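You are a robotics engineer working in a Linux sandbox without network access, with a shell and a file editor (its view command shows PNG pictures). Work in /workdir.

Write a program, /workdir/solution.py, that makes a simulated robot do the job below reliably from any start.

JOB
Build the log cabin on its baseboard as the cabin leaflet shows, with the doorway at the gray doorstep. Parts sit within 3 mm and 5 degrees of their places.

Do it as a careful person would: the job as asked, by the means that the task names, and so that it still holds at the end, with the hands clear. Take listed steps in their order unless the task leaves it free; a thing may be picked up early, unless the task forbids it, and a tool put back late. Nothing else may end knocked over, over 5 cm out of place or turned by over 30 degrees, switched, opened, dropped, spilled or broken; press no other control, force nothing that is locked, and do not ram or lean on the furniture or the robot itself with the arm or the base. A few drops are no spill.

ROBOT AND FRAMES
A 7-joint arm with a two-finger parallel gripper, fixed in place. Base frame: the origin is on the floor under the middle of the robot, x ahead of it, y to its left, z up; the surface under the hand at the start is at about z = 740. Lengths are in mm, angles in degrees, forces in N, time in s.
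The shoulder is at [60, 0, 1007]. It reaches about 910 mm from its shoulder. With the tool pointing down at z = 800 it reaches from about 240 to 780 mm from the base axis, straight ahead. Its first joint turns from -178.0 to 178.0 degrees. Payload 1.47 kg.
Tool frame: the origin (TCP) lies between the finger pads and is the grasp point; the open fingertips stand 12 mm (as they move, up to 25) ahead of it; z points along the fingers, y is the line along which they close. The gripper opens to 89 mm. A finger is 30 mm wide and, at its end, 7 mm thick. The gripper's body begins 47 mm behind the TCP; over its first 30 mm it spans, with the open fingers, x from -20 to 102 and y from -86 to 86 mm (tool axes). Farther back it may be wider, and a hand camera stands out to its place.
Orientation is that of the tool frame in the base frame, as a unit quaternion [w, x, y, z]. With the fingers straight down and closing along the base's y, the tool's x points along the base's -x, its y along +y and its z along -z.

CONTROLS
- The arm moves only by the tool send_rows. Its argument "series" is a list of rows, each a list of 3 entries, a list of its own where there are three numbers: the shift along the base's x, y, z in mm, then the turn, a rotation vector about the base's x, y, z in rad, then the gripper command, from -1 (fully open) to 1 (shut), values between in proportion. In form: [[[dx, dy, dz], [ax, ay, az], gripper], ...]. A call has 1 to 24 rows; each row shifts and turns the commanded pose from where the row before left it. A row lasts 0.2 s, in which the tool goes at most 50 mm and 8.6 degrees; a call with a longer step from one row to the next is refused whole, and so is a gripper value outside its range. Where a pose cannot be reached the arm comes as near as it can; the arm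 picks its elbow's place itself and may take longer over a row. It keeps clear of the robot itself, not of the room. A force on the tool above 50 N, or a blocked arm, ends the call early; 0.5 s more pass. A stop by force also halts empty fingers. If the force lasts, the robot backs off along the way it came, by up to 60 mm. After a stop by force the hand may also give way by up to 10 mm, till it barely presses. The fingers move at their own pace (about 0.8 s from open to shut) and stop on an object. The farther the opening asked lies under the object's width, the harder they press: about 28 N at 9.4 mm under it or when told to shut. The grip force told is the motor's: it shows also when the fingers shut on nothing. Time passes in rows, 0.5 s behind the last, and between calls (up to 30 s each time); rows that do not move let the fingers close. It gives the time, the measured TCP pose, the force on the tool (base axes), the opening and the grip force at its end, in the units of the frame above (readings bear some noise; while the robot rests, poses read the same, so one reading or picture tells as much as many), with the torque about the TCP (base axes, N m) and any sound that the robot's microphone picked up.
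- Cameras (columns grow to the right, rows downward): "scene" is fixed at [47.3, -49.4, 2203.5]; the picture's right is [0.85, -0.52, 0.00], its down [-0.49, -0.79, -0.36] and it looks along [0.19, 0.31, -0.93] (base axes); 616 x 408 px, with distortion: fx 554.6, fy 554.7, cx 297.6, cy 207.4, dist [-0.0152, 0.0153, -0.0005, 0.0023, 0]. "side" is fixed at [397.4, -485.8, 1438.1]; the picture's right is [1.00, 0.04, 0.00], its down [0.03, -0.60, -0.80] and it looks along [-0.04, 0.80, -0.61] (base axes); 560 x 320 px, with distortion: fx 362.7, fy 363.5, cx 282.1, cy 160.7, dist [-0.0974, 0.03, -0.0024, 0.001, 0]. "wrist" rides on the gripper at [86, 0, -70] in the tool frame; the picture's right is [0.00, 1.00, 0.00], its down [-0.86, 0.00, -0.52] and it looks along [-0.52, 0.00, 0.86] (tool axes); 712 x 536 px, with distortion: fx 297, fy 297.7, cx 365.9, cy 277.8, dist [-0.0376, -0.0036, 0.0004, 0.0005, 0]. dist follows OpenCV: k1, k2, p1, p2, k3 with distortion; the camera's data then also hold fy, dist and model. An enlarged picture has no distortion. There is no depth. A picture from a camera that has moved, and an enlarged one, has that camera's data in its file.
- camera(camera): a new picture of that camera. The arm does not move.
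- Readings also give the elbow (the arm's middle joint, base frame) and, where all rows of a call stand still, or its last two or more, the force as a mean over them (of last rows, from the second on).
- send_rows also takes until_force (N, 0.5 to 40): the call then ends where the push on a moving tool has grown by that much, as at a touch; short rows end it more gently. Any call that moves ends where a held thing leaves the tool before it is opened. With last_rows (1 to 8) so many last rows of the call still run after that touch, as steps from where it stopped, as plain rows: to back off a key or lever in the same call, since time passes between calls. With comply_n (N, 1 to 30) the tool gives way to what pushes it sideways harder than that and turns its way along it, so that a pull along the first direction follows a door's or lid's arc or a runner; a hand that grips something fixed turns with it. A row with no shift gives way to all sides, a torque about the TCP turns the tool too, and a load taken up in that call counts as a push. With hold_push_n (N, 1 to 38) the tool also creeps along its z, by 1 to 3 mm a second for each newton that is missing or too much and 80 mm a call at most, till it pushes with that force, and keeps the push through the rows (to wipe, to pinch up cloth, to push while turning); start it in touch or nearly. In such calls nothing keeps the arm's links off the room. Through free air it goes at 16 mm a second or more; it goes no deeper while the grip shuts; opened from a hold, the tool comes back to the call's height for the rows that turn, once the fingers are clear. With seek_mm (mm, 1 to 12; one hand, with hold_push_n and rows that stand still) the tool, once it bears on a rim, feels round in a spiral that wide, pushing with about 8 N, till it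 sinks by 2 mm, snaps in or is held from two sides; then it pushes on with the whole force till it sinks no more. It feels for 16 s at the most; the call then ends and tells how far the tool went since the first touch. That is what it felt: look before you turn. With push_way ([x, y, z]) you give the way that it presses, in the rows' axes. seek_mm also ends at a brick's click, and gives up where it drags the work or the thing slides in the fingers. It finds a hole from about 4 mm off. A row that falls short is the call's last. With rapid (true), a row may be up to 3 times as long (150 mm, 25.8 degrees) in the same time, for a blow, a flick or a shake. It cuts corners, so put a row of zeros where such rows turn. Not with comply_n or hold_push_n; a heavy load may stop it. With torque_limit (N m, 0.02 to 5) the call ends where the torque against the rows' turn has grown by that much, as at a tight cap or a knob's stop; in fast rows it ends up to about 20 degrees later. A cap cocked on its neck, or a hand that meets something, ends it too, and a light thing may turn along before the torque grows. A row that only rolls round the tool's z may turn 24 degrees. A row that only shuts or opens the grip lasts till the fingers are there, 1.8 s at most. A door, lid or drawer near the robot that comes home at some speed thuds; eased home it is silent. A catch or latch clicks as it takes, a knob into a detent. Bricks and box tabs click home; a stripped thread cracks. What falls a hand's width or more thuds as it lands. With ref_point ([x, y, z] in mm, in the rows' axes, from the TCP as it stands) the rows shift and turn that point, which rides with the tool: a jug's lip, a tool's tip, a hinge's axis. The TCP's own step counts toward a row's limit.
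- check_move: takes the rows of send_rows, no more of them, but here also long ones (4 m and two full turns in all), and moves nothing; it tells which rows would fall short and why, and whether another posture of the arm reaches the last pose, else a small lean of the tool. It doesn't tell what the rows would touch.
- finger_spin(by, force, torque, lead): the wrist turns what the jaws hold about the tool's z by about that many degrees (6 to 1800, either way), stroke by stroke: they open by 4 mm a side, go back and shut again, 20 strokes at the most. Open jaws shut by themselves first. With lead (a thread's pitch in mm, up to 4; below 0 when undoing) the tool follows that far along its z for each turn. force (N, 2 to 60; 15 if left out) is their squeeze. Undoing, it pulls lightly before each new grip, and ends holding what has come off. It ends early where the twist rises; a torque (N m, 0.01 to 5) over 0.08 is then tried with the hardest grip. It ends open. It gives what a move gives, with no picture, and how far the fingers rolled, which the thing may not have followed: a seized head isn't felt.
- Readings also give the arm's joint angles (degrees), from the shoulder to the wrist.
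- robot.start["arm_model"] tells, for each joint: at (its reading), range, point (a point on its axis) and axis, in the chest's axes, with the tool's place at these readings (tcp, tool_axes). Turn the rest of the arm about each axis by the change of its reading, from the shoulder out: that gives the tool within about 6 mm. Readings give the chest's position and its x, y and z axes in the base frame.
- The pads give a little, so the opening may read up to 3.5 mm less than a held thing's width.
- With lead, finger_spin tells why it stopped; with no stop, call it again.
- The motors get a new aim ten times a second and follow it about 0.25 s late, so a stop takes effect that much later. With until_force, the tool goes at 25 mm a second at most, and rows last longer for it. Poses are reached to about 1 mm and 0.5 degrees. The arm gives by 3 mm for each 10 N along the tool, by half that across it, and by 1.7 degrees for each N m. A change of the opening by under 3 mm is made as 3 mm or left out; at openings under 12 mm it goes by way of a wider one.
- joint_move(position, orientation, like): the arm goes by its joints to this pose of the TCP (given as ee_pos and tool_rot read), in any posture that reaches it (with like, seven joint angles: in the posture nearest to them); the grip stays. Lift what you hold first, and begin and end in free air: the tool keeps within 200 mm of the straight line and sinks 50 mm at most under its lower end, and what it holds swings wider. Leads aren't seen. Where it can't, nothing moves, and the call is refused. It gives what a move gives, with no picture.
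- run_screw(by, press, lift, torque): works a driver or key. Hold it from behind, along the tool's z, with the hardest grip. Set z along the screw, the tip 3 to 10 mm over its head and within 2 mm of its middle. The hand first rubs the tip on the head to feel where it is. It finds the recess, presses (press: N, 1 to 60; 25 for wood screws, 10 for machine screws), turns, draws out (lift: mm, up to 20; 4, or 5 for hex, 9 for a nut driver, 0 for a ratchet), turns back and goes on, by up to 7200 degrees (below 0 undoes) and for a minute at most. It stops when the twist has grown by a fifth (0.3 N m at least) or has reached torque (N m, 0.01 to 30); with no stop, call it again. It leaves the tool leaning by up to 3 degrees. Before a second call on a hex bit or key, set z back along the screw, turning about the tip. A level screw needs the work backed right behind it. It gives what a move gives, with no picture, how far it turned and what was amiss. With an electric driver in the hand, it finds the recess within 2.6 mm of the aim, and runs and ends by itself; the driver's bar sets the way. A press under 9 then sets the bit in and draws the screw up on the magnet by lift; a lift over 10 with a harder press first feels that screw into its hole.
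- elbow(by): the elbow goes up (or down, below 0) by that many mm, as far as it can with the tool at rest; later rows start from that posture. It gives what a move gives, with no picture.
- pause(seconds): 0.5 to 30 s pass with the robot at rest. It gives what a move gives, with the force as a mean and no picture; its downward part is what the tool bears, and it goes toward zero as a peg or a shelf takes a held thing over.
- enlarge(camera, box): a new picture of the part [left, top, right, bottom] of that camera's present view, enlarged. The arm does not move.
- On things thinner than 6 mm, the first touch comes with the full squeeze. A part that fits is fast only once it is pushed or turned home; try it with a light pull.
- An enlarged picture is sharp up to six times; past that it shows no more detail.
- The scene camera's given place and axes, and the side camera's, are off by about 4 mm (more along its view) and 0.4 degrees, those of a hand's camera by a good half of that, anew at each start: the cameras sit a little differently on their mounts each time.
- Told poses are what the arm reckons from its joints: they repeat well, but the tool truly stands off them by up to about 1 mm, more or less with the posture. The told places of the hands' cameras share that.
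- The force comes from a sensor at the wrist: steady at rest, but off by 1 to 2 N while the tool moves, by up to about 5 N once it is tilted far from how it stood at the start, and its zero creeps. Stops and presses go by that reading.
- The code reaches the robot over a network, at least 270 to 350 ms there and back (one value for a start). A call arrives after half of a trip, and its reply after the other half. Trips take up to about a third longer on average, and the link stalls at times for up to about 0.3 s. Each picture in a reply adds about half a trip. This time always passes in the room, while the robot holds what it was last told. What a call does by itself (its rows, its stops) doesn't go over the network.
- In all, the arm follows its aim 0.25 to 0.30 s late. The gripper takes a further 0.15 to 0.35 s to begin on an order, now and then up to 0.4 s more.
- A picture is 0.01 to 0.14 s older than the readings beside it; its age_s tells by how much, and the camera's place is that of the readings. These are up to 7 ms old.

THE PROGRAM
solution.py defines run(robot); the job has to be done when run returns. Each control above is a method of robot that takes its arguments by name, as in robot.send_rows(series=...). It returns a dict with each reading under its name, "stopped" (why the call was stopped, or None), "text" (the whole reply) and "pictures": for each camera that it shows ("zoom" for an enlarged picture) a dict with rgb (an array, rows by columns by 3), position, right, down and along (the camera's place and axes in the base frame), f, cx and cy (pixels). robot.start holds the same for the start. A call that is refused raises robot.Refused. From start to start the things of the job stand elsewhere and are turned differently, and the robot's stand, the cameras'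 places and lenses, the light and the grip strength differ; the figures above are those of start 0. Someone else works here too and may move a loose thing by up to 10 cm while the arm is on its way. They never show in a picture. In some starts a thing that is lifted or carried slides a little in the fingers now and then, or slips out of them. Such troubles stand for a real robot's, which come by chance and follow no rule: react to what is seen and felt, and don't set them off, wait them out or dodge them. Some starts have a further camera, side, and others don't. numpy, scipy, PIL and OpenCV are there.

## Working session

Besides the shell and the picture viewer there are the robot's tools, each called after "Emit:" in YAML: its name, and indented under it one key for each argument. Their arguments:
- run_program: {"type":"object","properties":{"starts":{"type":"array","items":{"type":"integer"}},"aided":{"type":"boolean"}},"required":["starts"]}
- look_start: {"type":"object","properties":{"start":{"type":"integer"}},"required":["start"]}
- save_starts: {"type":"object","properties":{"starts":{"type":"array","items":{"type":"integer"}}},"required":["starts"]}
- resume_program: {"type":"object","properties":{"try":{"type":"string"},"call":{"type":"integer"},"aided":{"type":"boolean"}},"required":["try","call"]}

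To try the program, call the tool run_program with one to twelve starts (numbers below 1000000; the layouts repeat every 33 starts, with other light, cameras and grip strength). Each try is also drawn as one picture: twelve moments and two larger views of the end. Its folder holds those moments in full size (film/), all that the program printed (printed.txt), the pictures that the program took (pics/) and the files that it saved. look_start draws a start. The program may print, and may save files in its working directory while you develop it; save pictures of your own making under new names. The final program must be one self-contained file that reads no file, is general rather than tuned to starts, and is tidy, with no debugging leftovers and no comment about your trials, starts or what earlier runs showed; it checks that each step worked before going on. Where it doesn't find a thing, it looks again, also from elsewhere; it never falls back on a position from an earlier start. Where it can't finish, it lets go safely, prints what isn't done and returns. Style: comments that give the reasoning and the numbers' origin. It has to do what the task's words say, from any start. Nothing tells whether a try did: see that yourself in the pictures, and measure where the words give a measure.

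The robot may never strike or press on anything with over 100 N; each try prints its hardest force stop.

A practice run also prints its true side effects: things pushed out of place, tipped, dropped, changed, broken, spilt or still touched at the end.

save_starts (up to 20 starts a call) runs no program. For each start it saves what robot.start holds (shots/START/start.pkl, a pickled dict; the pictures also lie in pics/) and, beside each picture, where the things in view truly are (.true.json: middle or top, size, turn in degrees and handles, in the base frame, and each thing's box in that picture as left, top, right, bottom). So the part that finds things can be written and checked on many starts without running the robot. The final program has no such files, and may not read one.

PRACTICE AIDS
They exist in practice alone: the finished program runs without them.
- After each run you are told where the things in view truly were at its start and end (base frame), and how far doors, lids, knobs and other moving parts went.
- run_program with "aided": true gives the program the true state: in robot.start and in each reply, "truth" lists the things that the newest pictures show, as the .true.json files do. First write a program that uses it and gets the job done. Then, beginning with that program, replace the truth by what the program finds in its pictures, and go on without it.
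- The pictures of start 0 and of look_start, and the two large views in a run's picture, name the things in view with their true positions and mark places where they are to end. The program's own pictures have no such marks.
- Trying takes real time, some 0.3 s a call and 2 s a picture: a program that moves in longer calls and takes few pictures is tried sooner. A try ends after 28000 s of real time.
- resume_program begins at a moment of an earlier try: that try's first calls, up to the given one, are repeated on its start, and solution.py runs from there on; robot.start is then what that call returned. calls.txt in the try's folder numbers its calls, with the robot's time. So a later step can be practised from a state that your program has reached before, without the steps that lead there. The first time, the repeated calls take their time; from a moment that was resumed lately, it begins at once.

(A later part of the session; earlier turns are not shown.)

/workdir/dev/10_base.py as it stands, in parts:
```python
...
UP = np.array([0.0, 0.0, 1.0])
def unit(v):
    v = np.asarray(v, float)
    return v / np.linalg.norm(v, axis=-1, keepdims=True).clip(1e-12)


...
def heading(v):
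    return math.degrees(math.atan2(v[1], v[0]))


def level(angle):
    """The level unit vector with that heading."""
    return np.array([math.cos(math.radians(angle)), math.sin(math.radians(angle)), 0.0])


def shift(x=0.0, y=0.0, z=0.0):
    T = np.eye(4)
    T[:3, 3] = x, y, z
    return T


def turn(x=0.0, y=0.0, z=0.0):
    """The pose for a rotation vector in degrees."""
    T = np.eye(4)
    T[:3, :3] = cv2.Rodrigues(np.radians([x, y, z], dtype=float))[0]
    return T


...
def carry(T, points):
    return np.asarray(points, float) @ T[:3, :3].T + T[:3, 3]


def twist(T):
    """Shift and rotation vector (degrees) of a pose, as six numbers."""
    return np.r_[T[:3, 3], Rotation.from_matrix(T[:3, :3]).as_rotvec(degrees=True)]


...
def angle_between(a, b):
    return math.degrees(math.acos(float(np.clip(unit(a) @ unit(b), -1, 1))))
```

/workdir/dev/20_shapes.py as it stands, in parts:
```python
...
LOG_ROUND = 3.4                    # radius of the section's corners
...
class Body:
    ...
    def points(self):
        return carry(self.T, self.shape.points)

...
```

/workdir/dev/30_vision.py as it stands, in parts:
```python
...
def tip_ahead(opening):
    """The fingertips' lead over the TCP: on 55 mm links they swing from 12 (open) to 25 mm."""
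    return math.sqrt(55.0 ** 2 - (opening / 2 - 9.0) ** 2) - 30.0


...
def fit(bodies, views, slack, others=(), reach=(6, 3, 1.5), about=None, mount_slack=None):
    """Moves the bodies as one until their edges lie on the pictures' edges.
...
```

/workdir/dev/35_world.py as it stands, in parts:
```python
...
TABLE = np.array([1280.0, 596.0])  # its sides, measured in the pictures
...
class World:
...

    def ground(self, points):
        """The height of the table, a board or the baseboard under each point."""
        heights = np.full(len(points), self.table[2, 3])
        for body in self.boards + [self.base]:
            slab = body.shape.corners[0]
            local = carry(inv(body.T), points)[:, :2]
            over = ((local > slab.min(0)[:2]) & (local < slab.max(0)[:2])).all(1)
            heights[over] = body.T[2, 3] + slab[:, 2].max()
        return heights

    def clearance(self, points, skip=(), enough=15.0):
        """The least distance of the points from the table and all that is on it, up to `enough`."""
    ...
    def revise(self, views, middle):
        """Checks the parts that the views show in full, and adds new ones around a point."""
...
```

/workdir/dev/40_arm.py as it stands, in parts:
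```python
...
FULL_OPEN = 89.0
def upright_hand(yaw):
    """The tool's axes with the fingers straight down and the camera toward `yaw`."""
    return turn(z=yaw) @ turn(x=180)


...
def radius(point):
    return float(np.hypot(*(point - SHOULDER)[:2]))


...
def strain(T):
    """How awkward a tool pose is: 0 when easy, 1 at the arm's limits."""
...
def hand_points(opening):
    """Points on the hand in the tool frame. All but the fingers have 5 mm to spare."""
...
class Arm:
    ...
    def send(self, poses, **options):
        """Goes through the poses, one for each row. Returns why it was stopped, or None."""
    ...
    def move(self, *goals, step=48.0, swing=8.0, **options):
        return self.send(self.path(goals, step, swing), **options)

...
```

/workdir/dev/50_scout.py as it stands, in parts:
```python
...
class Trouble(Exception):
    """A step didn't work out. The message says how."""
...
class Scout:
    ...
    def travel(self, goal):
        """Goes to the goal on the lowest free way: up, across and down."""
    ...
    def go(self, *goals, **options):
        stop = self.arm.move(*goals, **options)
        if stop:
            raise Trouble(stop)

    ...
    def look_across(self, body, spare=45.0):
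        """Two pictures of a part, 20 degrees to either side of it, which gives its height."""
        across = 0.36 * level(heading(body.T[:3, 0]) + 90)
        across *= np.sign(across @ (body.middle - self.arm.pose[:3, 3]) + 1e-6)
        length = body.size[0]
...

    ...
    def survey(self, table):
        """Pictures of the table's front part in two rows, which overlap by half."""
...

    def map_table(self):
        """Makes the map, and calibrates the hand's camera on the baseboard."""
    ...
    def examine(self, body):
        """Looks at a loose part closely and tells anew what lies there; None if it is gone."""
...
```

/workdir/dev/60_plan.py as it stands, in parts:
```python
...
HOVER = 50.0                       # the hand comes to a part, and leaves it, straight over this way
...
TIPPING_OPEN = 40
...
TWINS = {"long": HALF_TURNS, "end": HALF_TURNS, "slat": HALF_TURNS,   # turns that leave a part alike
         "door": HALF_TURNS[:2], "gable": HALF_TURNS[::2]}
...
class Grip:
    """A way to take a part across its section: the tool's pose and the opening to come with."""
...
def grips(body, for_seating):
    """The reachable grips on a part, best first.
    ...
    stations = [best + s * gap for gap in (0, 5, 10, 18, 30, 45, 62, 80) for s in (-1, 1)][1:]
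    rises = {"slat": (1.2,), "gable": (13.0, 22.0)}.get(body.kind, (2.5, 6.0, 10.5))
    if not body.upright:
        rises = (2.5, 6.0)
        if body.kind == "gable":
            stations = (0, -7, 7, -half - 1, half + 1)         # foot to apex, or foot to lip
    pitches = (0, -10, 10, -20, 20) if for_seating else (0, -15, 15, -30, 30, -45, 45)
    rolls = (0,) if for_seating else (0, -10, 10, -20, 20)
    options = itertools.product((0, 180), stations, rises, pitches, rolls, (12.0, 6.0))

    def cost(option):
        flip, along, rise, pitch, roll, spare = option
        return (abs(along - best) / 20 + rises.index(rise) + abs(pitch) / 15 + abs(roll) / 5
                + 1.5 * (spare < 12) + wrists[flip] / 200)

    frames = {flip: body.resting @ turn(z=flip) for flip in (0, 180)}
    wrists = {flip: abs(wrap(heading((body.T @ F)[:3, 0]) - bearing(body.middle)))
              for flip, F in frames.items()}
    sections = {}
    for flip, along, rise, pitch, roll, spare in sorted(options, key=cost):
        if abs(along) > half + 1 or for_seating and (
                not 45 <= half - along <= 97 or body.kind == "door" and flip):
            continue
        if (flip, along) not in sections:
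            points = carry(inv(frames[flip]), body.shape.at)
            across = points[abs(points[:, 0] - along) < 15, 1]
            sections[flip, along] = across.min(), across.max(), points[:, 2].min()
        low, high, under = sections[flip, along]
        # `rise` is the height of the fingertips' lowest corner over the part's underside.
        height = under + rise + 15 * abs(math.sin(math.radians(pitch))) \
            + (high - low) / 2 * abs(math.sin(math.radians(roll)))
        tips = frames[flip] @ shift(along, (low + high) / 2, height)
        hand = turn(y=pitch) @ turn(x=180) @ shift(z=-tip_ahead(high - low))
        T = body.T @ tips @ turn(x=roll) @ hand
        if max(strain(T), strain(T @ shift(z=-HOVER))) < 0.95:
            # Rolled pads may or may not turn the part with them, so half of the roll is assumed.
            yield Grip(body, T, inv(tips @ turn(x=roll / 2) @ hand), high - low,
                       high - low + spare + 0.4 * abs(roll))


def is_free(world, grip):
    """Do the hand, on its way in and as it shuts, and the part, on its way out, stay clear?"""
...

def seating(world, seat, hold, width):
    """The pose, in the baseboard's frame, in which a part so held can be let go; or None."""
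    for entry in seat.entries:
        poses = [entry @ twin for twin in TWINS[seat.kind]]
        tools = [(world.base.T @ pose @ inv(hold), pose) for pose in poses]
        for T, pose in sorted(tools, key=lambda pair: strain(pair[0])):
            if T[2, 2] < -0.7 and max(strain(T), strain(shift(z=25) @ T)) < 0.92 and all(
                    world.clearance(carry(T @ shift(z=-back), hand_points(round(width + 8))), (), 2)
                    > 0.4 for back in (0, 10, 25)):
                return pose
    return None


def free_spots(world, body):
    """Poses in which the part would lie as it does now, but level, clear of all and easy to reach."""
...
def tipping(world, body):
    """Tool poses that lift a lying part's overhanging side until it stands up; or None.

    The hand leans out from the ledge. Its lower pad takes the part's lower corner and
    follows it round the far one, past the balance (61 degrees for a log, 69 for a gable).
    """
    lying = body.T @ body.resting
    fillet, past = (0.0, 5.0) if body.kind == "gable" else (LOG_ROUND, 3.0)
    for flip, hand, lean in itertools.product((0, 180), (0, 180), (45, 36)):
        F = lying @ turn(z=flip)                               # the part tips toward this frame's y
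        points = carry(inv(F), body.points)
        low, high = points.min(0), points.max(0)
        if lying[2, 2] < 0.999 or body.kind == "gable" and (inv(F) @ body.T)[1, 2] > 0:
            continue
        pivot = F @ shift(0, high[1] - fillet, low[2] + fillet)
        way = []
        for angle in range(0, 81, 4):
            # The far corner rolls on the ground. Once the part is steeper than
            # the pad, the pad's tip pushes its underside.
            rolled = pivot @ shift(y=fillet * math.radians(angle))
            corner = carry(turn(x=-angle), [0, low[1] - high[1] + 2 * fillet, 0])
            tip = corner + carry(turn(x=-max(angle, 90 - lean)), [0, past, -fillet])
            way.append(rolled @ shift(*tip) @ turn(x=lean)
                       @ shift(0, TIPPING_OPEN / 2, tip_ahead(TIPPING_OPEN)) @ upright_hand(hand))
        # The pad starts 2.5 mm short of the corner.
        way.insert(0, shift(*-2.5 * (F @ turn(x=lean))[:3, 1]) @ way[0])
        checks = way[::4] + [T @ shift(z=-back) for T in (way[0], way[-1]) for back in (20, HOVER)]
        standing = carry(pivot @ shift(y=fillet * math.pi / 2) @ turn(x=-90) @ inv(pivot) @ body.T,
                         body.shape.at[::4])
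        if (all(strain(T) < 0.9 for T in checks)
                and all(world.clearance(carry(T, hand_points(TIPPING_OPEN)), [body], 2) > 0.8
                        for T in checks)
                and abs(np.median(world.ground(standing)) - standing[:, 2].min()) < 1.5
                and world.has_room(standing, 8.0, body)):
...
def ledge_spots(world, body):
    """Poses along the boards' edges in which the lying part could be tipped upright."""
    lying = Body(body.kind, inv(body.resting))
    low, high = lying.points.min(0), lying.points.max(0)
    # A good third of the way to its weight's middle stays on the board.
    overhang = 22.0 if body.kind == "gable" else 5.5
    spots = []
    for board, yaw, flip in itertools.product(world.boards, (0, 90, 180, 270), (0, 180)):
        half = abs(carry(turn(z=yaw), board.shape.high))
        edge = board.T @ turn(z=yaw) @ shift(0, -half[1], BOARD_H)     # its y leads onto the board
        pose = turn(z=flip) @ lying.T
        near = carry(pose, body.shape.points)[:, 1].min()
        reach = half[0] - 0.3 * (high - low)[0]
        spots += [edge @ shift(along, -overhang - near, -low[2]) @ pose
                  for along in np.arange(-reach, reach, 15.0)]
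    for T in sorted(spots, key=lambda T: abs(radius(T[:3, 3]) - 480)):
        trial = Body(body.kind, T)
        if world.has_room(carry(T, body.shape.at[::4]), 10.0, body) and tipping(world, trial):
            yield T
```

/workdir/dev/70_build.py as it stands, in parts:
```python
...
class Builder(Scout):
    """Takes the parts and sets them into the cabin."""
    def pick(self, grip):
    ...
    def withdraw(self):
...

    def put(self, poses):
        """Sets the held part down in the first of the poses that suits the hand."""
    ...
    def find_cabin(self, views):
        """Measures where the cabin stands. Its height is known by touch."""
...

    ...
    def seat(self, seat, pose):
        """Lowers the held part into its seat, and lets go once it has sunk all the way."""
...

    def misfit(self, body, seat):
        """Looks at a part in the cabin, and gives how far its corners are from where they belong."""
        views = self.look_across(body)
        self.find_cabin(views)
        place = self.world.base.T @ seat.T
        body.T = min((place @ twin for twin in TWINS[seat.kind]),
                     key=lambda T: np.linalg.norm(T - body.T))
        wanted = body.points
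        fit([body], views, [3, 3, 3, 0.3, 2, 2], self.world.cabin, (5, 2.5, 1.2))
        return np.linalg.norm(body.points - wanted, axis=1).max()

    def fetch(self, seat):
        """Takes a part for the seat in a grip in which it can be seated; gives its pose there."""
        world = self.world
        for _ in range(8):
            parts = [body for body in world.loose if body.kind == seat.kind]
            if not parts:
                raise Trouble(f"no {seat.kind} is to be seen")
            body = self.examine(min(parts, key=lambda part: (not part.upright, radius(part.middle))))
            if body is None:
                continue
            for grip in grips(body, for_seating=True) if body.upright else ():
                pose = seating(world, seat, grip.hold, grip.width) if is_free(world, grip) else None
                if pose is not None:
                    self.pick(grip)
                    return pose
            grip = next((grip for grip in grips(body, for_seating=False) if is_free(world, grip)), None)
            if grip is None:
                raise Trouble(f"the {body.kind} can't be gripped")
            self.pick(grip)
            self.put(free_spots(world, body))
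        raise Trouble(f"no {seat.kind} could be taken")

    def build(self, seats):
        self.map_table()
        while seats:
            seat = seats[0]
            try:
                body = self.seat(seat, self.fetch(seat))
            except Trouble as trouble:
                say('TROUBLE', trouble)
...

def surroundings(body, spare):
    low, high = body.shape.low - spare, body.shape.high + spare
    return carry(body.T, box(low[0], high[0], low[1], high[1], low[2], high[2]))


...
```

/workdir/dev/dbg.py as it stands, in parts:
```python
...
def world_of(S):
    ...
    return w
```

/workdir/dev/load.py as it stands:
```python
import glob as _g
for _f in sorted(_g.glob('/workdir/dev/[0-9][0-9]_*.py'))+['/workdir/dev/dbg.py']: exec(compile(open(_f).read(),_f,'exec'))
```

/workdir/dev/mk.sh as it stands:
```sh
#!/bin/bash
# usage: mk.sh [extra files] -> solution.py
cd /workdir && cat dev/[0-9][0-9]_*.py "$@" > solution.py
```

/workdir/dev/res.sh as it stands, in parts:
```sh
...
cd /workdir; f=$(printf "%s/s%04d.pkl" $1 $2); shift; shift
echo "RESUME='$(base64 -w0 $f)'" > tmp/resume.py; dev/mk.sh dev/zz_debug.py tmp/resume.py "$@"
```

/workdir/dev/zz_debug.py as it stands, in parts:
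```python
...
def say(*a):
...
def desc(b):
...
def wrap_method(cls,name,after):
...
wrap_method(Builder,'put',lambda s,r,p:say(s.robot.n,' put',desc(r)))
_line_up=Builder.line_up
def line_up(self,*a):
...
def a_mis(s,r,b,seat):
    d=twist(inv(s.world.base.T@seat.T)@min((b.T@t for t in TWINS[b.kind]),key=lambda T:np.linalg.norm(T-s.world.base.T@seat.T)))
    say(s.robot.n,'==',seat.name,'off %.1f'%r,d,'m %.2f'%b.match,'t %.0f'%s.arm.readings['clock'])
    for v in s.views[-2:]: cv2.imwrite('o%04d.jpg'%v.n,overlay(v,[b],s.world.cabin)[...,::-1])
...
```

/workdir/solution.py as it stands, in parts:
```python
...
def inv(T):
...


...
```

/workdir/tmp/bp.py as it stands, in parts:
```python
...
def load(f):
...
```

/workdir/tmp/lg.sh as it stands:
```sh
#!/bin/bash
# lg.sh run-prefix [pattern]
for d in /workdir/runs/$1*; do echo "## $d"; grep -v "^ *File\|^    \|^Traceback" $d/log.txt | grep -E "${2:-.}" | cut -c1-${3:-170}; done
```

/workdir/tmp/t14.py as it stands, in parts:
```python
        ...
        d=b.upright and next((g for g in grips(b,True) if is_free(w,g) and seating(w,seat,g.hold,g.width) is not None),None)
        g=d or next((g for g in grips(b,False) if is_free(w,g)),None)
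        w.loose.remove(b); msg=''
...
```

View /workdir/tmp/a.png

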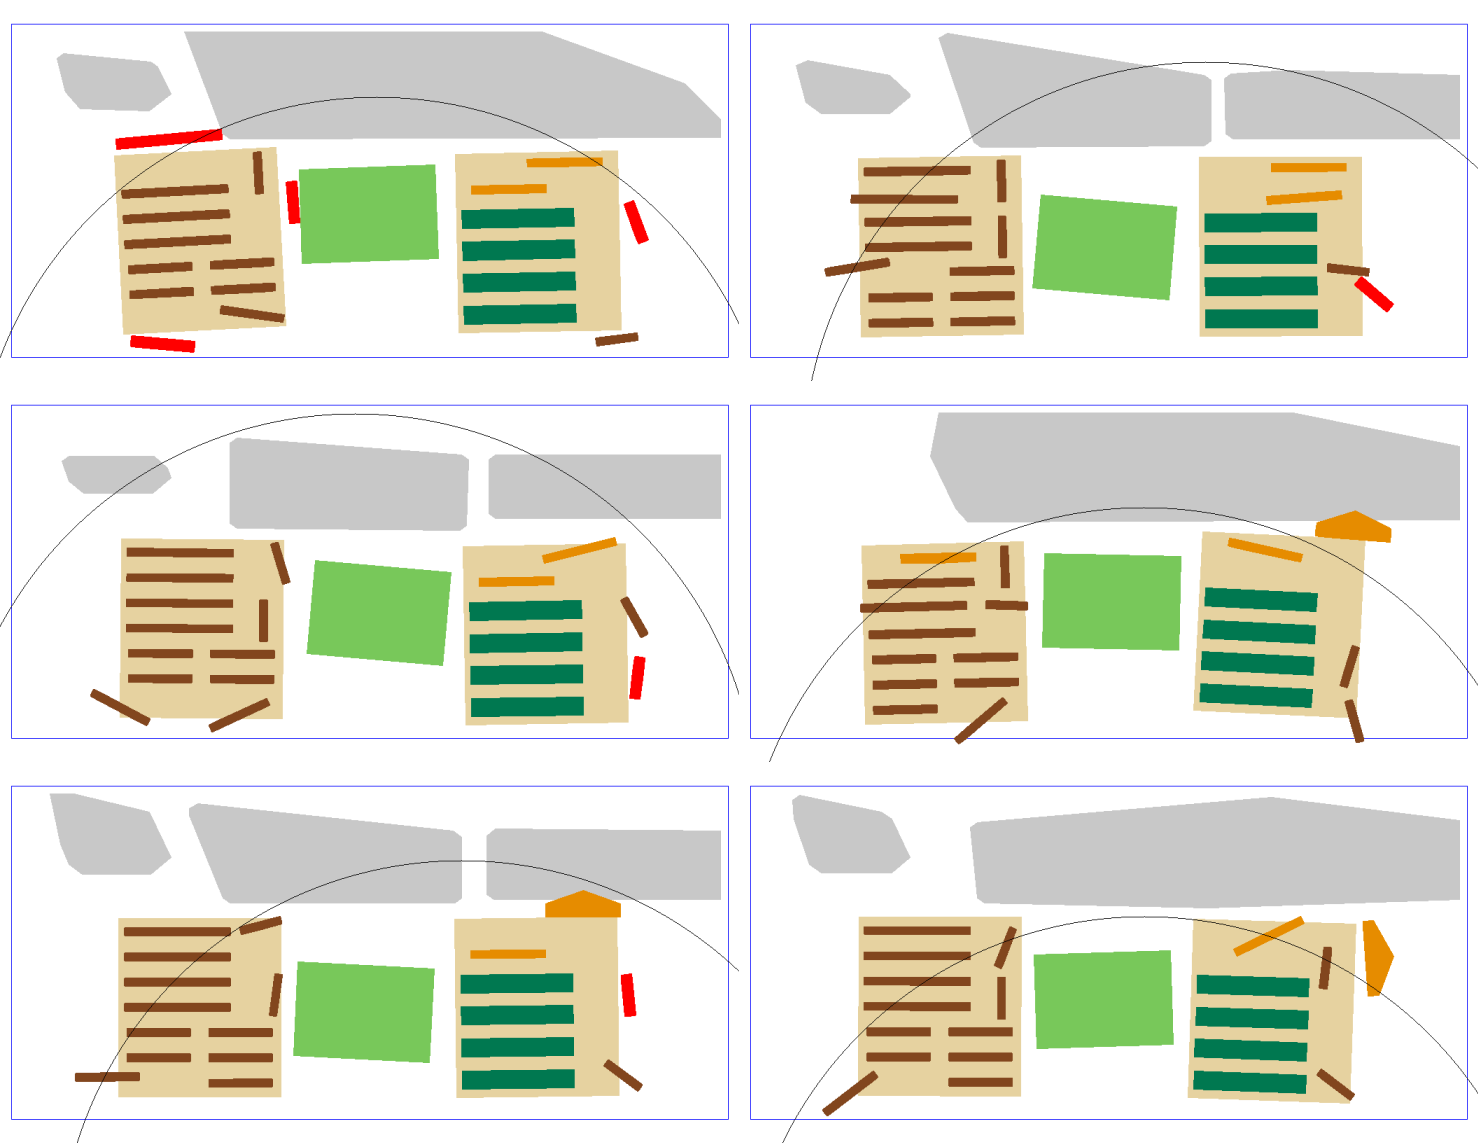

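```bash
cd /workdir; python3 - <<'E'
import re
s=open('dev/60_plan.py').read()
s=s.replace('''    fillet, past = (0.0, 5.0) if body.kind == "gable" else (LOG_ROUND, 3.0)
''','''    fillet = 0.0 if body.kind == "gable" else LOG_ROUND
''')
s=s.replace('''            # The far corner rolls on the ground. Once the part is steeper than
            # the pad, the pad's tip pushes its underside.''','''            # The far corner rolls on the ground. The pad's tip lies 3 mm past the near
            # one, and pushes the underside once the part is steeper than the pad.''')
s=s.replace("[0, past, -fillet])","[0, 3.0, -fillet])")
s=s.replace('''        # The pad starts 2.5 mm short of the corner.
        way.insert(0, shift(*-2.5 * (F @ turn(x=lean))[:3, 1]) @ way[0])''','''        # The pad starts 2 mm short of the corner.
        way.insert(0, shift(*-2.0 * (F @ turn(x=lean))[:3, 1]) @ way[0])''')
s=s.replace('''    # A good third of the way to its weight's middle stays on the board.
''','''    # The weight's middle stays some 4 mm (a log) or 10 mm (a gable) over the board.
''')
s=s.replace('''def seating(world''','''def any_grip(world, body):
    return next((grip for grip in grips(body, for_seating=False) if is_free(world, grip)), None)


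def seating(world''')
s=s.rstrip('\n')+'''


def dragging(world, body):
    """From where to where the shut fingers draw a hemmed-in part till it can be gripped; or None."""
    here, middle = body.T, body.middle
    top = shift(*middle[:2], body.points[:, 2].max() + tip_ahead(0))
    T = min((top @ upright_hand(heading(here[:3, 0]) + yaw) for yaw in (0, 180)), key=strain)
    skin = carry(here, body.shape.at[::4])
    skin = skin[skin[:, 2] > skin[:, 2].min() + 3]
    for distance, swing in itertools.product((25, 50, 75, 100, 130), (0, 180, 90, 270)):
        way = distance * level(heading(here[:3, 0]) + swing)
        if all(world.on_table(middle + step) and strain(shift(*step) @ T) < 0.9
               and world.clearance(skin + step, [body], 2) > -1.5
               and world.clearance(carry(shift(*step) @ T, hand_points(0)), [body], 2) > 1
               for step in np.outer(np.linspace(0, 1, distance // 8), way)):
            # The part may lag behind the fingers, so there has to be a grip a little earlier.
            body.T = shift(*way - 12 * unit(way)) @ here
            grip, body.T = any_grip(world, body), here
            if grip:
                return T, shift(*way) @ T
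    return None


'''
open('dev/60_plan.py','w').write(s)

s=open('dev/35_world.py').read()
s=s.replace('''    def ground(self, points):''','''    def on_table(self, point):
        return (abs(carry(inv(self.table), point)[:2]) < TABLE / 2 - 40).all()

    def ground(self, points):''')
open('dev/35_world.py','w').write(s.rstrip('\n')+'\n\n\n')

s=open('dev/70_build.py').read()
a=s.index('    def misfit(self'); b=s.index('def surroundings')
s=s[:a]+'''    def misfit(self, body, seat):
        """Looks at a part in the cabin; gives how far it is off, as a share of what is allowed."""
        views = self.look_across(body)
        self.find_cabin(views)
        place = self.world.base.T @ seat.T
        place = min((place @ twin for twin in TWINS[seat.kind]),
                    key=lambda T: np.linalg.norm(T - body.T))
        body.T = place
        fit([body], views, [3, 3, 3, 0.3, 2, 2], self.world.cabin, (5, 2.5, 1.2))
        off = twist(inv(place) @ body.T)
        return max(np.linalg.norm(off[:3]) / 3.0, np.linalg.norm(off[3:]) / 5.0)

    def tip(self, way):
        self.arm.grip(TIPPING_OPEN)
        self.travel(way[0] @ shift(z=-HOVER))
        self.go(way[0] @ shift(z=-20))
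        self.go(way[0], step=4.0, until_force=5)
        self.arm.send(way[1:], until_force=8)
        self.withdraw()

    def drag(self, start, end):
        self.arm.grip(0.0)
        self.travel(shift(z=HOVER) @ start)
        self.go(shift(z=12) @ start)
        if self.arm.move(shift(z=-5) @ start, step=1.5, until_force=3):
            # The arm gives by 0.3 mm for each newton, so 1 mm deeper it presses with about 6 N.
            sink = shift(z=self.arm.pose[2, 3] - start[2, 3] - 1.0)
            self.arm.move(sink @ end, step=5.0, until_force=15)
        self.withdraw()

    def take(self, body, seat):
        """Picks the part in a grip in which it can be seated and gives its pose there; or None."""
        for grip in grips(body, for_seating=True) if body.upright else ():
            if is_free(self.world, grip):
                pose = seating(self.world, seat, grip.hold, grip.width)
                if pose is not None:
                    self.pick(grip)
                    return pose
        return None

    def prepare(self, body):
        """Does the next thing that is needed before a part can be taken for its seat."""
        world = self.world
        way = None if body.upright else tipping(world, body)
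        if way:
            return self.tip(way)
        grip = any_grip(world, body)
        if grip:
            self.pick(grip)
            ledges = () if body.upright else ledge_spots(world, body)
            return self.put(itertools.chain(ledges, free_spots(world, body)))
        way = dragging(world, body)
        if way is None:
            raise Trouble(f"the {body.kind} can't be gripped")
        return self.drag(*way)

    def fetch(self, seat):
        """Takes a part for the seat; gives the pose in which it is to be let go there."""
        for _ in range(10):
            parts = [body for body in self.world.loose if body.kind == seat.kind]
            if not parts:
                raise Trouble(f"no {seat.kind} is to be seen")
            body = self.examine(min(parts, key=lambda part: (not part.upright, radius(part.middle))))
            if body:
                pose = self.take(body, seat)
                if pose is not None:
                    return pose
                self.prepare(body)
        raise Trouble(f"no {seat.kind} could be taken")

    def add(self, seat):
        pose = self.fetch(seat)
        for _ in range(3):
            body = self.seat(seat, pose)
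            if self.misfit(body, seat) < 0.8 or seat.kind == "slat":
                break
            pose = self.take(body, seat)
            if pose is None:
                raise Trouble(f"the {seat.name} sits badly")
        else:
            raise Trouble(f"the {seat.name} sits badly")
        self.world.loose.remove(body)
        if seat.kind != "slat":
            body.T = self.world.base.T @ seat.T
        self.world.placed.append(body)

    def free_hand(self):
        """Backs off after a step has failed, and sets down what the hand still holds."""
        arm = self.arm
        if self.held and arm.opening < self.width - 4:
            self.held = None
        if not self.held and arm.asked == 0 and arm.opening > 4:
            arm.grip(arm.opening + 9)
        if self.world.clearance(carry(arm.pose, hand_points(round(arm.opening))), (), 20) < 20:
            arm.move(arm.aim @ shift(z=-40), step=15.0)
        if self.held:
            self.put(free_spots(self.world, self.held))

    def build(self, seats):
        self.map_table()
        failures = 0
        while seats:
            try:
                self.add(seats[0])
                seats.pop(0)
                failures = 0
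            except Trouble as trouble:
                say('TROUBLE', trouble)
                failures += 1
                if failures > 5:
                    raise
                self.free_hand()
                if failures > 2 or len(self.world.loose) < len(seats):
                    self.world.revise(self.survey(self.world.table), None)


'''+s[b:]
open('dev/70_build.py','w').write(s)

s=open('dev/zz_debug.py').read()
s=s.replace("_line_up=Builder.line_up","""wrap_method(Builder,'tip',lambda s,r,w:say(s.robot.n,' tip at',w[0][:3,3],'lean %.0f'%angle_between(w[0][:3,2],-UP)))
wrap_method(Builder,'drag',lambda s,r,a,b:say(s.robot.n,' drag',a[:3,3],b[:3,3]))
wrap_method(World,'revise',lambda s,r,v,m:m is None and say('  resurvey',{k:sum(b.kind==k for b in s.loose) for k in TWINS},[desc(b) for b in r]))
_line_up=Builder.line_up""")
s=s.replace("'off %.1f'%r","'off %.2f'%r")
open('dev/zz_debug.py','w').write(s)
E
cat >> tmp/t14.py <<'E'
E
sed -i "s|g=d or next((g for g in grips(b,False) if is_free(w,g)),None)|g=d or any_grip(w,b)\n        if not g: D=dragging(w,b); print('drag',D and (D[1]-D[0])[:3,3])|" tmp/t14.py
python3 tmp/t14.py tmp/w{1,25,28,31}.pkl
```

```text
## tmp/w1.pkl
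right door of course 2 door [320.8 564.8 759.5] yaw -131.7 pitch 0.0 roll -0.0 m 0.00 r 622 grip lean 0 open 26  t 0.0
drag None
left door of course 4 door [327.8 483.5 748. ] yaw 49.7 pitch -0.0 roll 90.0 m 0.00 r 553 grip None ledges 32 [array([ 421., -244.])] t 3.1
right door of course 4 door [737.8  27.1 748. ] yaw -114.7 pitch 0.0 roll 90.0 m 0.00 r 678 grip lean 0 open 32 ledges 32 [array([ 421., -244.])] t 2.4
right end of course 5 end [-15.1 467.9 748. ] yaw 130.0 pitch -0.0 roll 90.0 m 0.00 r 474 grip lean 15 open 32 ledges 38 [array([-361., -248.])] t 2.3
front long of course 6 long [250.3 719.6 748. ] yaw -39.5 pitch -0.0 roll 90.0 m 0.00 r 744 grip lean 15 open 26 ledges 28 [array([-353., -247.])] t 2.5
## tmp/w25.pkl
none front long of course 6
## tmp/w28.pkl
right door of course 4 door [608.8 127.3 748.3] yaw 50.2 pitch 0.0 roll 90.0 m 0.00 r 563 grip lean 10 open 36 ledges 64 [array([ 440., -158.])] t 2.9
right gable of course 7 gable [667.9 299.9 763.9] yaw -45.3 pitch -0.1 roll -49.5 m 0.00 r 678 grip lean 25 open 71 ledges 28 [array([-178., -217.])] t 1.6
## tmp/w31.pkl
front long of course 6 long [261.4 778.7 760.1] yaw -44.9 pitch -0.0 roll -0.0 m 0.00 r 804 grip lean 31 open 30  t 0.3
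right gable of course 7 gable [813.2 162.8 748.5] yaw 49.3 pitch -0.0 roll 90.0 m 0.00 r 771 grip lean 15 open 63 ledges 17 [array([-176., -216.])] t 1.2
```

```bash
cd /workdir; cat > tmp/t16.py <<'E'
exec(open('/workdir/dev/load.py').read())
world=world_of('tmp/w1.pkl')
body=min(world.loose,key=lambda b:np.linalg.norm(b.middle-[327.8,483.5,748]))
here, middle = body.T, body.middle
top = shift(*middle[:2], body.points[:, 2].max() + tip_ahead(0))
T = min((top @ upright_hand(heading(here[:3, 0]) + yaw) for yaw in (0, 180)), key=strain)
skin = carry(here, body.shape.at[::4])
skin = skin[skin[:, 2] > skin[:, 2].min() + 3]
for swing in (0,180,90,270):
    for d in (0,10,25,50,75,100,130):
        step=d*level(heading(here[:3,0])+swing)
        body.T=shift(*step)@here; g=any_grip(world,body); body.T=here
        print(swing,d,'%.1f %.1f'%(world.clearance(skin+step,[body],2),world.clearance(carry(shift(*step)@T,hand_points(0)),[body],2)),bool(g))
E
python3 tmp/t16.py
```

```text
0 0 1.2 2.0 False
0 10 1.7 2.0 False
0 25 2.0 2.0 False
0 50 2.0 2.0 True
0 75 2.0 -16.4 True
0 100 -13.5 -38.0 False
0 130 -14.4 -63.9 False
180 0 1.2 2.0 False
180 10 0.8 2.0 False
180 25 0.1 1.7 False
180 50 -1.1 0.6 False
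180 75 -1.7 -0.6 False
180 100 -2.0 -1.0 True
180 130 -1.8 2.0 True
90 0 1.2 2.0 False
90 10 2.0 2.0 False
90 25 -4.4 2.0 False
90 50 -4.4 2.0 False
90 75 -4.4 2.0 False
90 100 -4.4 2.0 False
90 130 -4.4 -4.5 False
270 0 1.2 2.0 False
270 10 -8.7 -5.0 False
270 25 -10.3 -6.9 False
270 50 -10.3 -6.9 False
270 75 -10.3 -6.9 False
270 100 -10.2 -6.8 False
270 130 -10.2 -6.8 False
```

```bash
cd /workdir; python3 - <<'E'
s=open('dev/60_plan.py').read()
s=s.replace('''    options = itertools.product((0, 180), stations, rises, pitches, rolls, (12.0, 6.0))
''','''    # A doorway log is short enough to be taken by its ends too.
    flips = (0, 180, 90, 270) if body.kind == "door" and not for_seating else (0, 180)
    options = itertools.product(flips, stations, rises, pitches, rolls, (12.0, 6.0))
''')
s=s.replace("+ 1.5 * (spare < 12) + wrists[flip] / 200)","+ 1.5 * (spare < 12) + wrists[flip] / 200 + flip % 180 / 20)")
s=s.replace("for flip in (0, 180)}\n    wrists","for flip in flips}\n    wrists")
s=s.replace("if abs(along) > half + 1 or for_seating and (","if abs(along) > (13 if flip % 180 else half + 1) or for_seating and (")
s=s.replace("""            yield Grip(body, T, inv(tips @ turn(x=roll / 2) @ hand), high - low,
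                       high - low + spare + 0.4 * abs(roll))""","""            yield Grip(body, T, inv(tips @ turn(x=roll / 2) @ hand), high - low,
                       min(FULL_OPEN, high - low + spare + 0.4 * abs(roll)))""")
a=s.index('def dragging')
s=s[:a]+'''def dragging(world, body):
    """From where to where the shut fingers draw a hemmed-in part till it can be gripped; or None."""
    here, middle = body.T, body.middle
    yaw = heading(here[:3, 0])
    top = shift(*middle[:2], body.points[:, 2].max() + tip_ahead(0))
    T = min((top @ upright_hand(yaw + flip) for flip in (0, 180)), key=strain)
    skin = carry(here, body.shape.at[::4])
    skin = skin[skin[:, 2] > skin[:, 2].min() + 3]
    for swing in (0, 180, 90, 270):
        for distance in range(10, 151, 10):
            # It may brush along what it lies against.
            way = shift(*distance * level(yaw + swing))
            if not (world.on_table(carry(way, middle)) and strain(way @ T) < 0.9
                    and world.clearance(carry(way, skin), [body], 2) > -2.5
                    and world.clearance(carry(way @ T, hand_points(0)), [body], 2) > -1.5):
                break
            # The part may lag behind the fingers, so there has to be a grip a little earlier.
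            body.T = shift(*(distance - 10) * level(yaw + swing)) @ here
            grip, body.T = any_grip(world, body) if distance % 30 == 0 else None, here
            if grip:
                return T, way @ T
    return None


'''
open('dev/60_plan.py','w').write(s)
s=open('dev/70_build.py').read()
s=s.replace('''    def build(self, seats):''','''    def take_stock(self, seats):
        """Surveys the table anew, and looks closer at parts of which there seem to be too many."""
        world = self.world
        world.revise(self.survey(world.table), None)
        for body in sorted(world.loose, key=lambda part: part.match):
            count = sum(part.kind == body.kind for part in world.loose)
            if body in world.loose and count > sum(seat.kind == body.kind for seat in seats):
                self.examine(body)

    def build(self, seats):''')
s=s.replace('''                if failures > 2 or len(self.world.loose) < len(seats):
                    self.world.revise(self.survey(self.world.table), None)''','''                kinds = [sorted(thing.kind for thing in things) for things in (seats, self.world.loose)]
                if failures > 2 or kinds[0] != kinds[1]:
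                    self.take_stock(seats)''')
open('dev/70_build.py','w').write(s)
E
python3 tmp/t14.py tmp/w1.pkl; python3 - <<'E'
exec(open('/workdir/dev/load.py').read())
world=world_of('/workdir/tmp/w1.pkl')
body=min(world.loose,key=lambda b:np.linalg.norm(b.middle-[327.8,483.5,748]))
t=time.time(); print(dragging(world,body),time.time()-t)
E
dev/mk.sh dev/zz_debug.py
```

```text
## tmp/w1.pkl
right door of course 2 door [320.8 564.8 759.5] yaw -131.7 pitch 0.0 roll -0.0 m 0.00 r 622 grip lean 0 open 26  t 0.0
left door of course 4 door [327.8 483.5 748. ] yaw 49.7 pitch -0.0 roll 90.0 m 0.00 r 553 grip lean 10 open 89 ledges 32 [array([ 421., -244.])] t 3.1
right door of course 4 door [737.8  27.1 748. ] yaw -114.7 pitch 0.0 roll 90.0 m 0.00 r 678 grip lean 0 open 32 ledges 32 [array([ 421., -244.])] t 2.5
right end of course 5 end [-15.1 467.9 748. ] yaw 130.0 pitch -0.0 roll 90.0 m 0.00 r 474 grip lean 15 open 32 ledges 38 [array([-361., -248.])] t 2.5
front long of course 6 long [250.3 719.6 748. ] yaw -39.5 pitch -0.0 roll 90.0 m 0.00 r 744 grip lean 15 open 26 ledges 28 [array([-353., -247.])] t 2.6
(array([[  0.65,   0.76,   0.  , 327.76],
       [  0.76,  -0.65,  -0.  , 483.49],
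       [  0.  ,   0.  ,  -1.  , 779.45],
       [  0.  ,   0.  ,   0.  ,   1.  ]]), array([[  0.65,   0.76,   0.  , 347.16],
       [  0.76,  -0.65,  -0.  , 506.38],
       [  0.  ,   0.  ,  -1.  , 779.45],
       [  0.  ,   0.  ,   0.  ,   1.  ]])) 0.7308409214019775
```

Emit:
run_program:
  starts: [0,1,28,5]

```text
start 0: the program ran to its end; ended at 1340 s after 756 calls; force stops 0; side effects: cabin slat is still touched; picture: runs/017_start0/film.png
truly, at the start (base frame, mm): cabin baseboard middle [309.0, 384.0, 755.0], turned -64.0 degrees; end wall log middle [-76.0, 570.0, 759.0], turned -72.0 degrees; end wall log middle [45.0, 472.0, 759.0], turned -45.0 degrees; doorway log middle [189.0, 540.0, 759.0], turned 102.0 degrees; doorway log middle [247.0, 622.0, 759.0], turned 45.0 degrees; long wall log middle [11.0, 704.0, 759.0], turned -42.0 degrees; end wall log middle [-27.0, 607.0, 759.0], turned -45.0 degrees; end wall log middle [76.0, 503.0, 759.0], turned -45.0 degrees; doorway log middle [580.0, 30.0, 759.0], turned 86.0 degrees; doorway log middle [672.0, 129.0, 759.0], turned 95.0 degrees; long wall log middle [92.0, 679.0, 759.0], turned -45.0 degrees; end wall log middle [5.0, 639.0, 759.0], turned -45.0 degrees; end wall log middle [108.0, 535.0, 759.0], turned -45.0 degrees; long wall log middle [70.0, 750.0, 759.0], turned -42.0 degrees; long wall log middle [156.0, 742.0, 759.0], turned -45.0 degrees; cabin gable middle [568.0, 265.0, 775.0], turned -48.0 degrees
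truly, at the end (base frame, mm): cabin baseboard middle [309.0, 384.0, 755.0], turned -64.0 degrees; end wall log middle [348.0, 319.0, 790.0], turned -154.0 degrees; end wall log middle [282.0, 456.0, 771.0], turned -154.0 degrees; doorway log middle [306.0, 320.0, 780.0], turned 116.0 degrees; doorway log middle [305.0, 319.0, 800.0], turned 116.0 degrees; long wall log middle [348.0, 404.0, 800.0], turned -64.0 degrees; end wall log middle [280.0, 455.0, 809.0], turned -154.0 degrees; end wall log middle [349.0, 319.0, 771.0], turned -154.0 degrees; doorway log middle [256.0, 422.0, 780.0], turned -64.0 degrees; doorway log middle [255.0, 422.0, 800.0], turned -64.0 degrees; long wall log middle [349.0, 404.0, 780.0], turned -64.0 degrees; end wall log middle [347.0, 319.0, 809.0], turned -154.0 degrees; end wall log middle [281.0, 455.0, 790.0], turned -154.0 degrees; long wall log middle [280.0, 371.0, 819.0], turned 116.0 degrees; long wall log middle [348.0, 405.0, 819.0], turned 116.0 degrees; cabin gable middle [281.0, 457.0, 845.0], turned 26.0 degrees
^^^^^^^^
  File "solution.py", line 1642, in run
    Builder(robot).build(seats)
    ~~~~~~~~~~~~~~~~~~~~^^^^^^^
  File "solution.py", line 1629, in build
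    self.free_hand()
    ~~~~~~~~~~~~~~^^
  File "solution.py", line 1605, in free_hand
    self.put(free_spots(self.world, self.held))
    ~~~~~~~~^^^^^^^^^^^^^^^^^^^^^^^^^^^^^^^^^^^
  File "solution.py", line 1676, in g
    r=f(self,*a,**k); after(self,r,*a,**k); return r
  File "solution.py", line 1450, in put
    raise Trouble(f"there is no room to set the {self.held.kind} down")
<run_path>.Trouble: there is no room to set the slat down

start 1: the program ran to its end; ended at 84 s after 50 calls; force stops 0; side effects: none; picture: runs/017_start1/film.png
truly, at the start (base frame, mm): cabin baseboard middle [410.0, 372.0, 755.0], turned -43.0 degrees; end wall log middle [-14.0, 467.0, 747.0], turned -50.0 degrees; end wall log middle [137.0, 392.0, 759.0], turned 127.0 degrees; doorway log middle [329.0, 482.0, 747.0], turned -130.0 degrees; doorway log middle [322.0, 563.0, 759.0], turned 48.0 degrees; long wall log middle [133.0, 577.0, 759.0], turned -42.0 degrees; end wall log middle [49.0, 532.0, 759.0], turned -42.0 degrees; end wall log middle [158.0, 435.0, 759.0], turned -42.0 degrees; doorway log middle [566.0, -98.0, 750.0], turned -37.0 degrees; doorway log middle [738.0, 26.0, 747.0], turned 65.0 degrees; long wall log middle [163.0, 611.0, 759.0], turned -42.0 degrees; end wall log middle [79.0, 566.0, 759.0], turned -42.0 degrees; end wall log middle [188.0, 469.0, 759.0], turned -42.0 degrees; long wall log middle [193.0, 645.0, 759.0], turned -42.0 degrees; long wall log middle [251.0, 718.0, 747.0], turned -40.0 degrees; cabin gable middle [619.0, 227.0, 775.0], turned -44.0 degrees
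truly, at the end (base frame, mm): cabin baseboard middle [410.0, 372.0, 755.0], turned -43.0 degrees; end wall log middle [-14.0, 467.0, 747.0], turned -50.0 degrees; end wall log middle [137.0, 392.0, 759.0], turned 127.0 degrees; doorway log middle [329.0, 482.0, 747.0], turned -130.0 degrees; doorway log middle [322.0, 563.0, 759.0], turned 48.0 degrees; long wall log middle [133.0, 577.0, 759.0], turned -42.0 degrees; end wall log middle [49.0, 532.0, 759.0], turned -42.0 degrees; end wall log middle [158.0, 435.0, 759.0], turned -42.0 degrees; doorway log middle [566.0, -98.0, 750.0], turned -37.0 degrees; doorway log middle [738.0, 26.0, 747.0], turned 65.0 degrees; long wall log middle [163.0, 611.0, 759.0], turned -42.0 degrees; end wall log middle [79.0, 566.0, 759.0], turned -42.0 degrees; end wall log middle [188.0, 469.0, 759.0], turned -42.0 degrees; long wall log middle [193.0, 645.0, 759.0], turned -42.0 degrees; long wall log middle [251.0, 718.0, 747.0], turned -40.0 degrees; cabin gable middle [619.0, 227.0, 775.0], turned -44.0 degrees
ap_table()
    ~~~~~~~~~~~~~~^^
  File "solution.py", line 1676, in g
    r=f(self,*a,**k); after(self,r,*a,**k); return r
  File "solution.py", line 1139, in map_table
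    views.append(self.look(base.T[:3, 3], 170.0, 270.0, ahead + swing, sight))
                 ~~~~~~~~~^^^^^^^^^^^^^^^^^^^^^^^^^^^^^^^^^^^^^^^^^^^^^^^^^^^
  File "solution.py", line 1078, in look
    self.travel(T)
    ~~~~~~~~~~~^^^
  File "solution.py", line 1053, in travel
    return self.go(*way)
           ~~~~~~~^^^^^^
  File "solution.py", line 1059, in go
    raise Trouble(stop)
<run_path>.Trouble: the arm fell short

start 28: the program ran to its end; ended at 2484 s after 1434 calls; force stops 0; side effects: none; picture: runs/017_start28/film.png
truly, at the start (base frame, mm): cabin baseboard middle [254.0, 441.0, 755.0], turned -48.0 degrees; end wall log middle [-151.0, 683.0, 756.0], turned 136.0 degrees; end wall log middle [9.0, 507.0, 759.0], turned -45.0 degrees; doorway log middle [165.0, 573.0, 759.0], turned -143.0 degrees; doorway log middle [233.0, 680.0, 759.0], turned -30.0 degrees; long wall log middle [25.0, 682.0, 759.0], turned -45.0 degrees; end wall log middle [-62.0, 642.0, 759.0], turned -45.0 degrees; end wall log middle [41.0, 539.0, 759.0], turned -45.0 degrees; doorway log middle [500.0, 33.0, 757.0], turned -82.0 degrees; doorway log middle [608.0, 128.0, 747.0], turned -130.0 degrees; long wall log middle [57.0, 714.0, 759.0], turned -45.0 degrees; end wall log middle [-30.0, 674.0, 759.0], turned -45.0 degrees; end wall log middle [73.0, 571.0, 759.0], turned -45.0 degrees; long wall log middle [88.0, 746.0, 759.0], turned -45.0 degrees; long wall log middle [120.0, 778.0, 759.0], turned -45.0 degrees; cabin gable middle [509.0, 331.0, 775.0], turned -44.0 degrees
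truly, at the end (base frame, mm): cabin baseboard middle [254.0, 441.0, 755.0], turned -48.0 degrees; end wall log middle [-151.0, 683.0, 756.0], turned 136.0 degrees; end wall log middle [209.0, 502.0, 771.0], turned -137.0 degrees; doorway log middle [270.0, 379.0, 781.0], turned 131.0 degrees; doorway log middle [194.0, 463.0, 800.0], turned -48.0 degrees; long wall log middle [287.0, 472.0, 780.0], turned -48.0 degrees; end wall log middle [310.0, 389.0, 790.0], turned -138.0 degrees; end wall log middle [311.0, 390.0, 771.0], turned -138.0 degrees; doorway log middle [192.0, 463.0, 780.0], turned -47.0 degrees; doorway log middle [524.0, 97.0, 756.0], turned -134.0 degrees; long wall log middle [288.0, 470.0, 800.0], turned 132.0 degrees; end wall log middle [-30.0, 674.0, 759.0], turned -45.0 degrees; end wall log middle [209.0, 502.0, 790.0], turned -138.0 degrees; long wall log middle [88.0, 746.0, 759.0], turned -45.0 degrees; long wall log middle [120.0, 778.0, 759.0], turned -45.0 degrees; cabin gable middle [509.0, 332.0, 775.0], turned -44.0 degrees
ck (most recent call last):
  File "solution.py", line 1733, in run
    else: _run(Counting(robot))
          ~~~~^^^^^^^^^^^^^^^^^
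  File "solution.py", line 1642, in run
    Builder(robot).build(seats)
    ~~~~~~~~~~~~~~~~~~~~^^^^^^^
  File "solution.py", line 1621, in build
    self.add(seats[0])
    ~~~~~~~~^^^^^^^^^^
  File "solution.py", line 1580, in add
    pose = self.fetch(seat)
  File "solution.py", line 1724, in fetch
    return _fetch(self,seat)
  File "solution.py", line 1577, in fetch
    raise Trouble(f"no {seat.kind} could be taken")
<run_path>.Trouble: no door could be taken

start 5: the program ran to its end; ended at 630 s after 362 calls; force stops 0; side effects: none; picture: runs/017_start5/film.png
truly, at the start (base frame, mm): cabin baseboard middle [389.0, 404.0, 755.0], turned -49.0 degrees; end wall log middle [-27.0, 523.0, 759.0], turned -43.0 degrees; end wall log middle [61.0, 418.0, 759.0], turned -71.0 degrees; doorway log middle [218.0, 496.0, 759.0], turned -80.0 degrees; doorway log middle [277.0, 584.0, 759.0], turned 47.0 degrees; long wall log middle [89.0, 600.0, 759.0], turned -43.0 degrees; end wall log middle [3.0, 556.0, 759.0], turned -43.0 degrees; end wall log middle [111.0, 458.0, 759.0], turned -43.0 degrees; doorway log middle [488.0, -24.0, 750.0], turned 141.0 degrees; doorway log middle [585.0, 15.0, 759.0], turned -80.0 degrees; long wall log middle [119.0, 634.0, 759.0], turned -43.0 degrees; end wall log middle [34.0, 590.0, 759.0], turned -43.0 degrees; end wall log middle [141.0, 491.0, 759.0], turned -43.0 degrees; long wall log middle [149.0, 667.0, 759.0], turned -43.0 degrees; long wall log middle [180.0, 700.0, 759.0], turned -43.0 degrees; cabin gable middle [587.0, 255.0, 775.0], turned -45.0 degrees
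truly, at the end (base frame, mm): cabin baseboard middle [389.0, 404.0, 755.0], turned -49.0 degrees; end wall log middle [443.0, 352.0, 790.0], turned -140.0 degrees; end wall log middle [345.0, 467.0, 771.0], turned -138.0 degrees; doorway log middle [403.0, 341.0, 781.0], turned 131.0 degrees; doorway log middle [277.0, 584.0, 759.0], turned 47.0 degrees; long wall log middle [422.0, 435.0, 780.0], turned 131.0 degrees; end wall log middle [3.0, 556.0, 759.0], turned -43.0 degrees; end wall log middle [444.0, 352.0, 771.0], turned -139.0 degrees; doorway log middle [329.0, 427.0, 780.0], turned -48.0 degrees; doorway log middle [330.0, 427.0, 800.0], turned -49.0 degrees; long wall log middle [423.0, 434.0, 800.0], turned 131.0 degrees; end wall log middle [34.0, 590.0, 759.0], turned -43.0 degrees; end wall log middle [345.0, 466.0, 790.0], turned -137.0 degrees; long wall log middle [149.0, 667.0, 759.0], turned -43.0 degrees; long wall log middle [180.0, 700.0, 759.0], turned -43.0 degrees; cabin gable middle [587.0, 255.0, 775.0], turned -45.0 degrees
^^^^
  File "solution.py", line 1610, in take_stock
    world.revise(self.survey(world.table), None)
                 ~~~~~~~~~~~^^^^^^^^^^^^^
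  File "solution.py", line 1120, in survey
    return [self.look(spot, 270.0, 400.0, heading(table[:3, 1]), -UP)
            ~~~~~~~~~^^^^^^^^^^^^^^^^^^^^^^^^^^^^^^^^^^^^^^^^^^^^^^^^
  File "solution.py", line 1078, in look
    self.travel(T)
    ~~~~~~~~~~~^^^
  File "solution.py", line 1053, in travel
    return self.go(*way)
           ~~~~~~~^^^^^^
  File "solution.py", line 1059, in go
    raise Trouble(stop)
<run_path>.Trouble: the arm fell short
```

```bash
cd /workdir; tmp/lg.sh 017_start0 "==|TROUBLE|seated|!|sound|put|tip" 130| tail -42; tail -32 runs/017_start0/log.txt | head -14 | cut -c1-170
```

```text
## /workdir/runs/017_start0
82  seated h 0.1
88 == left end of course 1 off 0.19 [-0.4  0.2 -0.4 -0.1  0.1 -0. ] m 0.64 t 158
111  seated h 0.3
117 == right end of course 1 off 0.27 [-0.2 -0.6 -0.5 -0.2  0.1  0.3] m 0.65 t 206
140  seated h 0.3
146 == back long of course 2 off 0.37 [ 0.6 -0.9  0.   0.1 -0.1  0.1] m 0.77 t 256
169  seated h 0.2
176 == left door of course 2 off 0.34 [0.6 0.7 0.5 0.  0.6 0. ] m 0.73 t 311
199  seated h 0.6
205 == right door of course 2 off 0.27 [-0.6  0.3  0.4 -0.   0.3 -0.1] m 0.73 t 362
229  seated h 0.4
235 == left end of course 3 off 0.23 [-0.5 -0.4  0.2  0.2  0.1 -0.2] m 0.74 t 413
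258  seated h -0.1
264 == right end of course 3 off 0.09 [-0.2  0.2  0.  -0.2  0.   0.2] m 0.73 t 462
287  seated h 0.1
293 == back long of course 4 off 0.21 [ 0.3 -0.5  0.2 -0.2 -0.1  0.1] m 0.77 t 512
316  seated h 0.3
323 == left door of course 4 off 0.40 [-1.2  0.2  0.1  0.3  0.5  0.1] m 0.71 t 566
346  seated h 0.3
352 == right door of course 4 off 0.39 [-0.3  1.1  0.1 -0.   0.4  0.1] m 0.75 t 624
375  seated h 0.2
381 == left end of course 5 off 0.20 [-0.6  0.1 -0.  -0.1  0.2  0.4] m 0.75 t 674
403  seated h 0.0
409 == right end of course 5 off 0.33 [-0.9  0.5 -0.  -0.3  0.1  0.2] m 0.73 t 724
431  seated h 0.5
437 == back long of course 6 off 0.29 [ 0.2 -0.9 -0.  -0.2 -0.   0.3] m 0.75 t 778
467  seated h 1.0
473 == front long of course 6 off 0.28 [ 0.7 -0.3  0.5 -0.2 -0.1  0.2] m 0.77 t 846
496  seated h 0.4
502 == left gable of course 7 off 0.16 [-0.1 -0.4  0.2  0.   0.2  0.4] m 0.61 t 897
524  seated h 0.6
532 == right gable of course 7 off 0.24 [-0.6 -0.1 -0.3 -0.1  0.3 -0. ] m 0.59 t 952
554  seated h 1.9
560 == lower back slat off 0.41 [-0.7  1.  -0.3 -0.4  0.1 -0.3] m 0.76 t 1003
TROUBLE the lower front slat doesn't go in
TROUBLE the lower front slat doesn't go in
670  put slat [ 19.9 487.2 754. ] yaw -45.3 pitch 0.0 roll -0.3 m 0.77
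724  put slat [  6.6 503.  751.3] yaw -45.0 pitch 0.3 roll 0.2 m 0.63
TROUBLE the lower front slat doesn't go in
  File "solution.py", line 1621, in build
    self.add(seats[0])
    ~~~~~~~~^^^^^^^^^^
  File "solution.py", line 1582, in add
    body = self.seat(seat, pose)
  File "solution.py", line 1676, in g
    r=f(self,*a,**k); after(self,r,*a,**k); return r
  File "solution.py", line 1503, in seat
    raise Trouble(f"the {seat.name} doesn't go in")
<run_path>.Trouble: the lower front slat doesn't go in

During handling of the above exception, another exception occurred:

Traceback (most recent call last):
```

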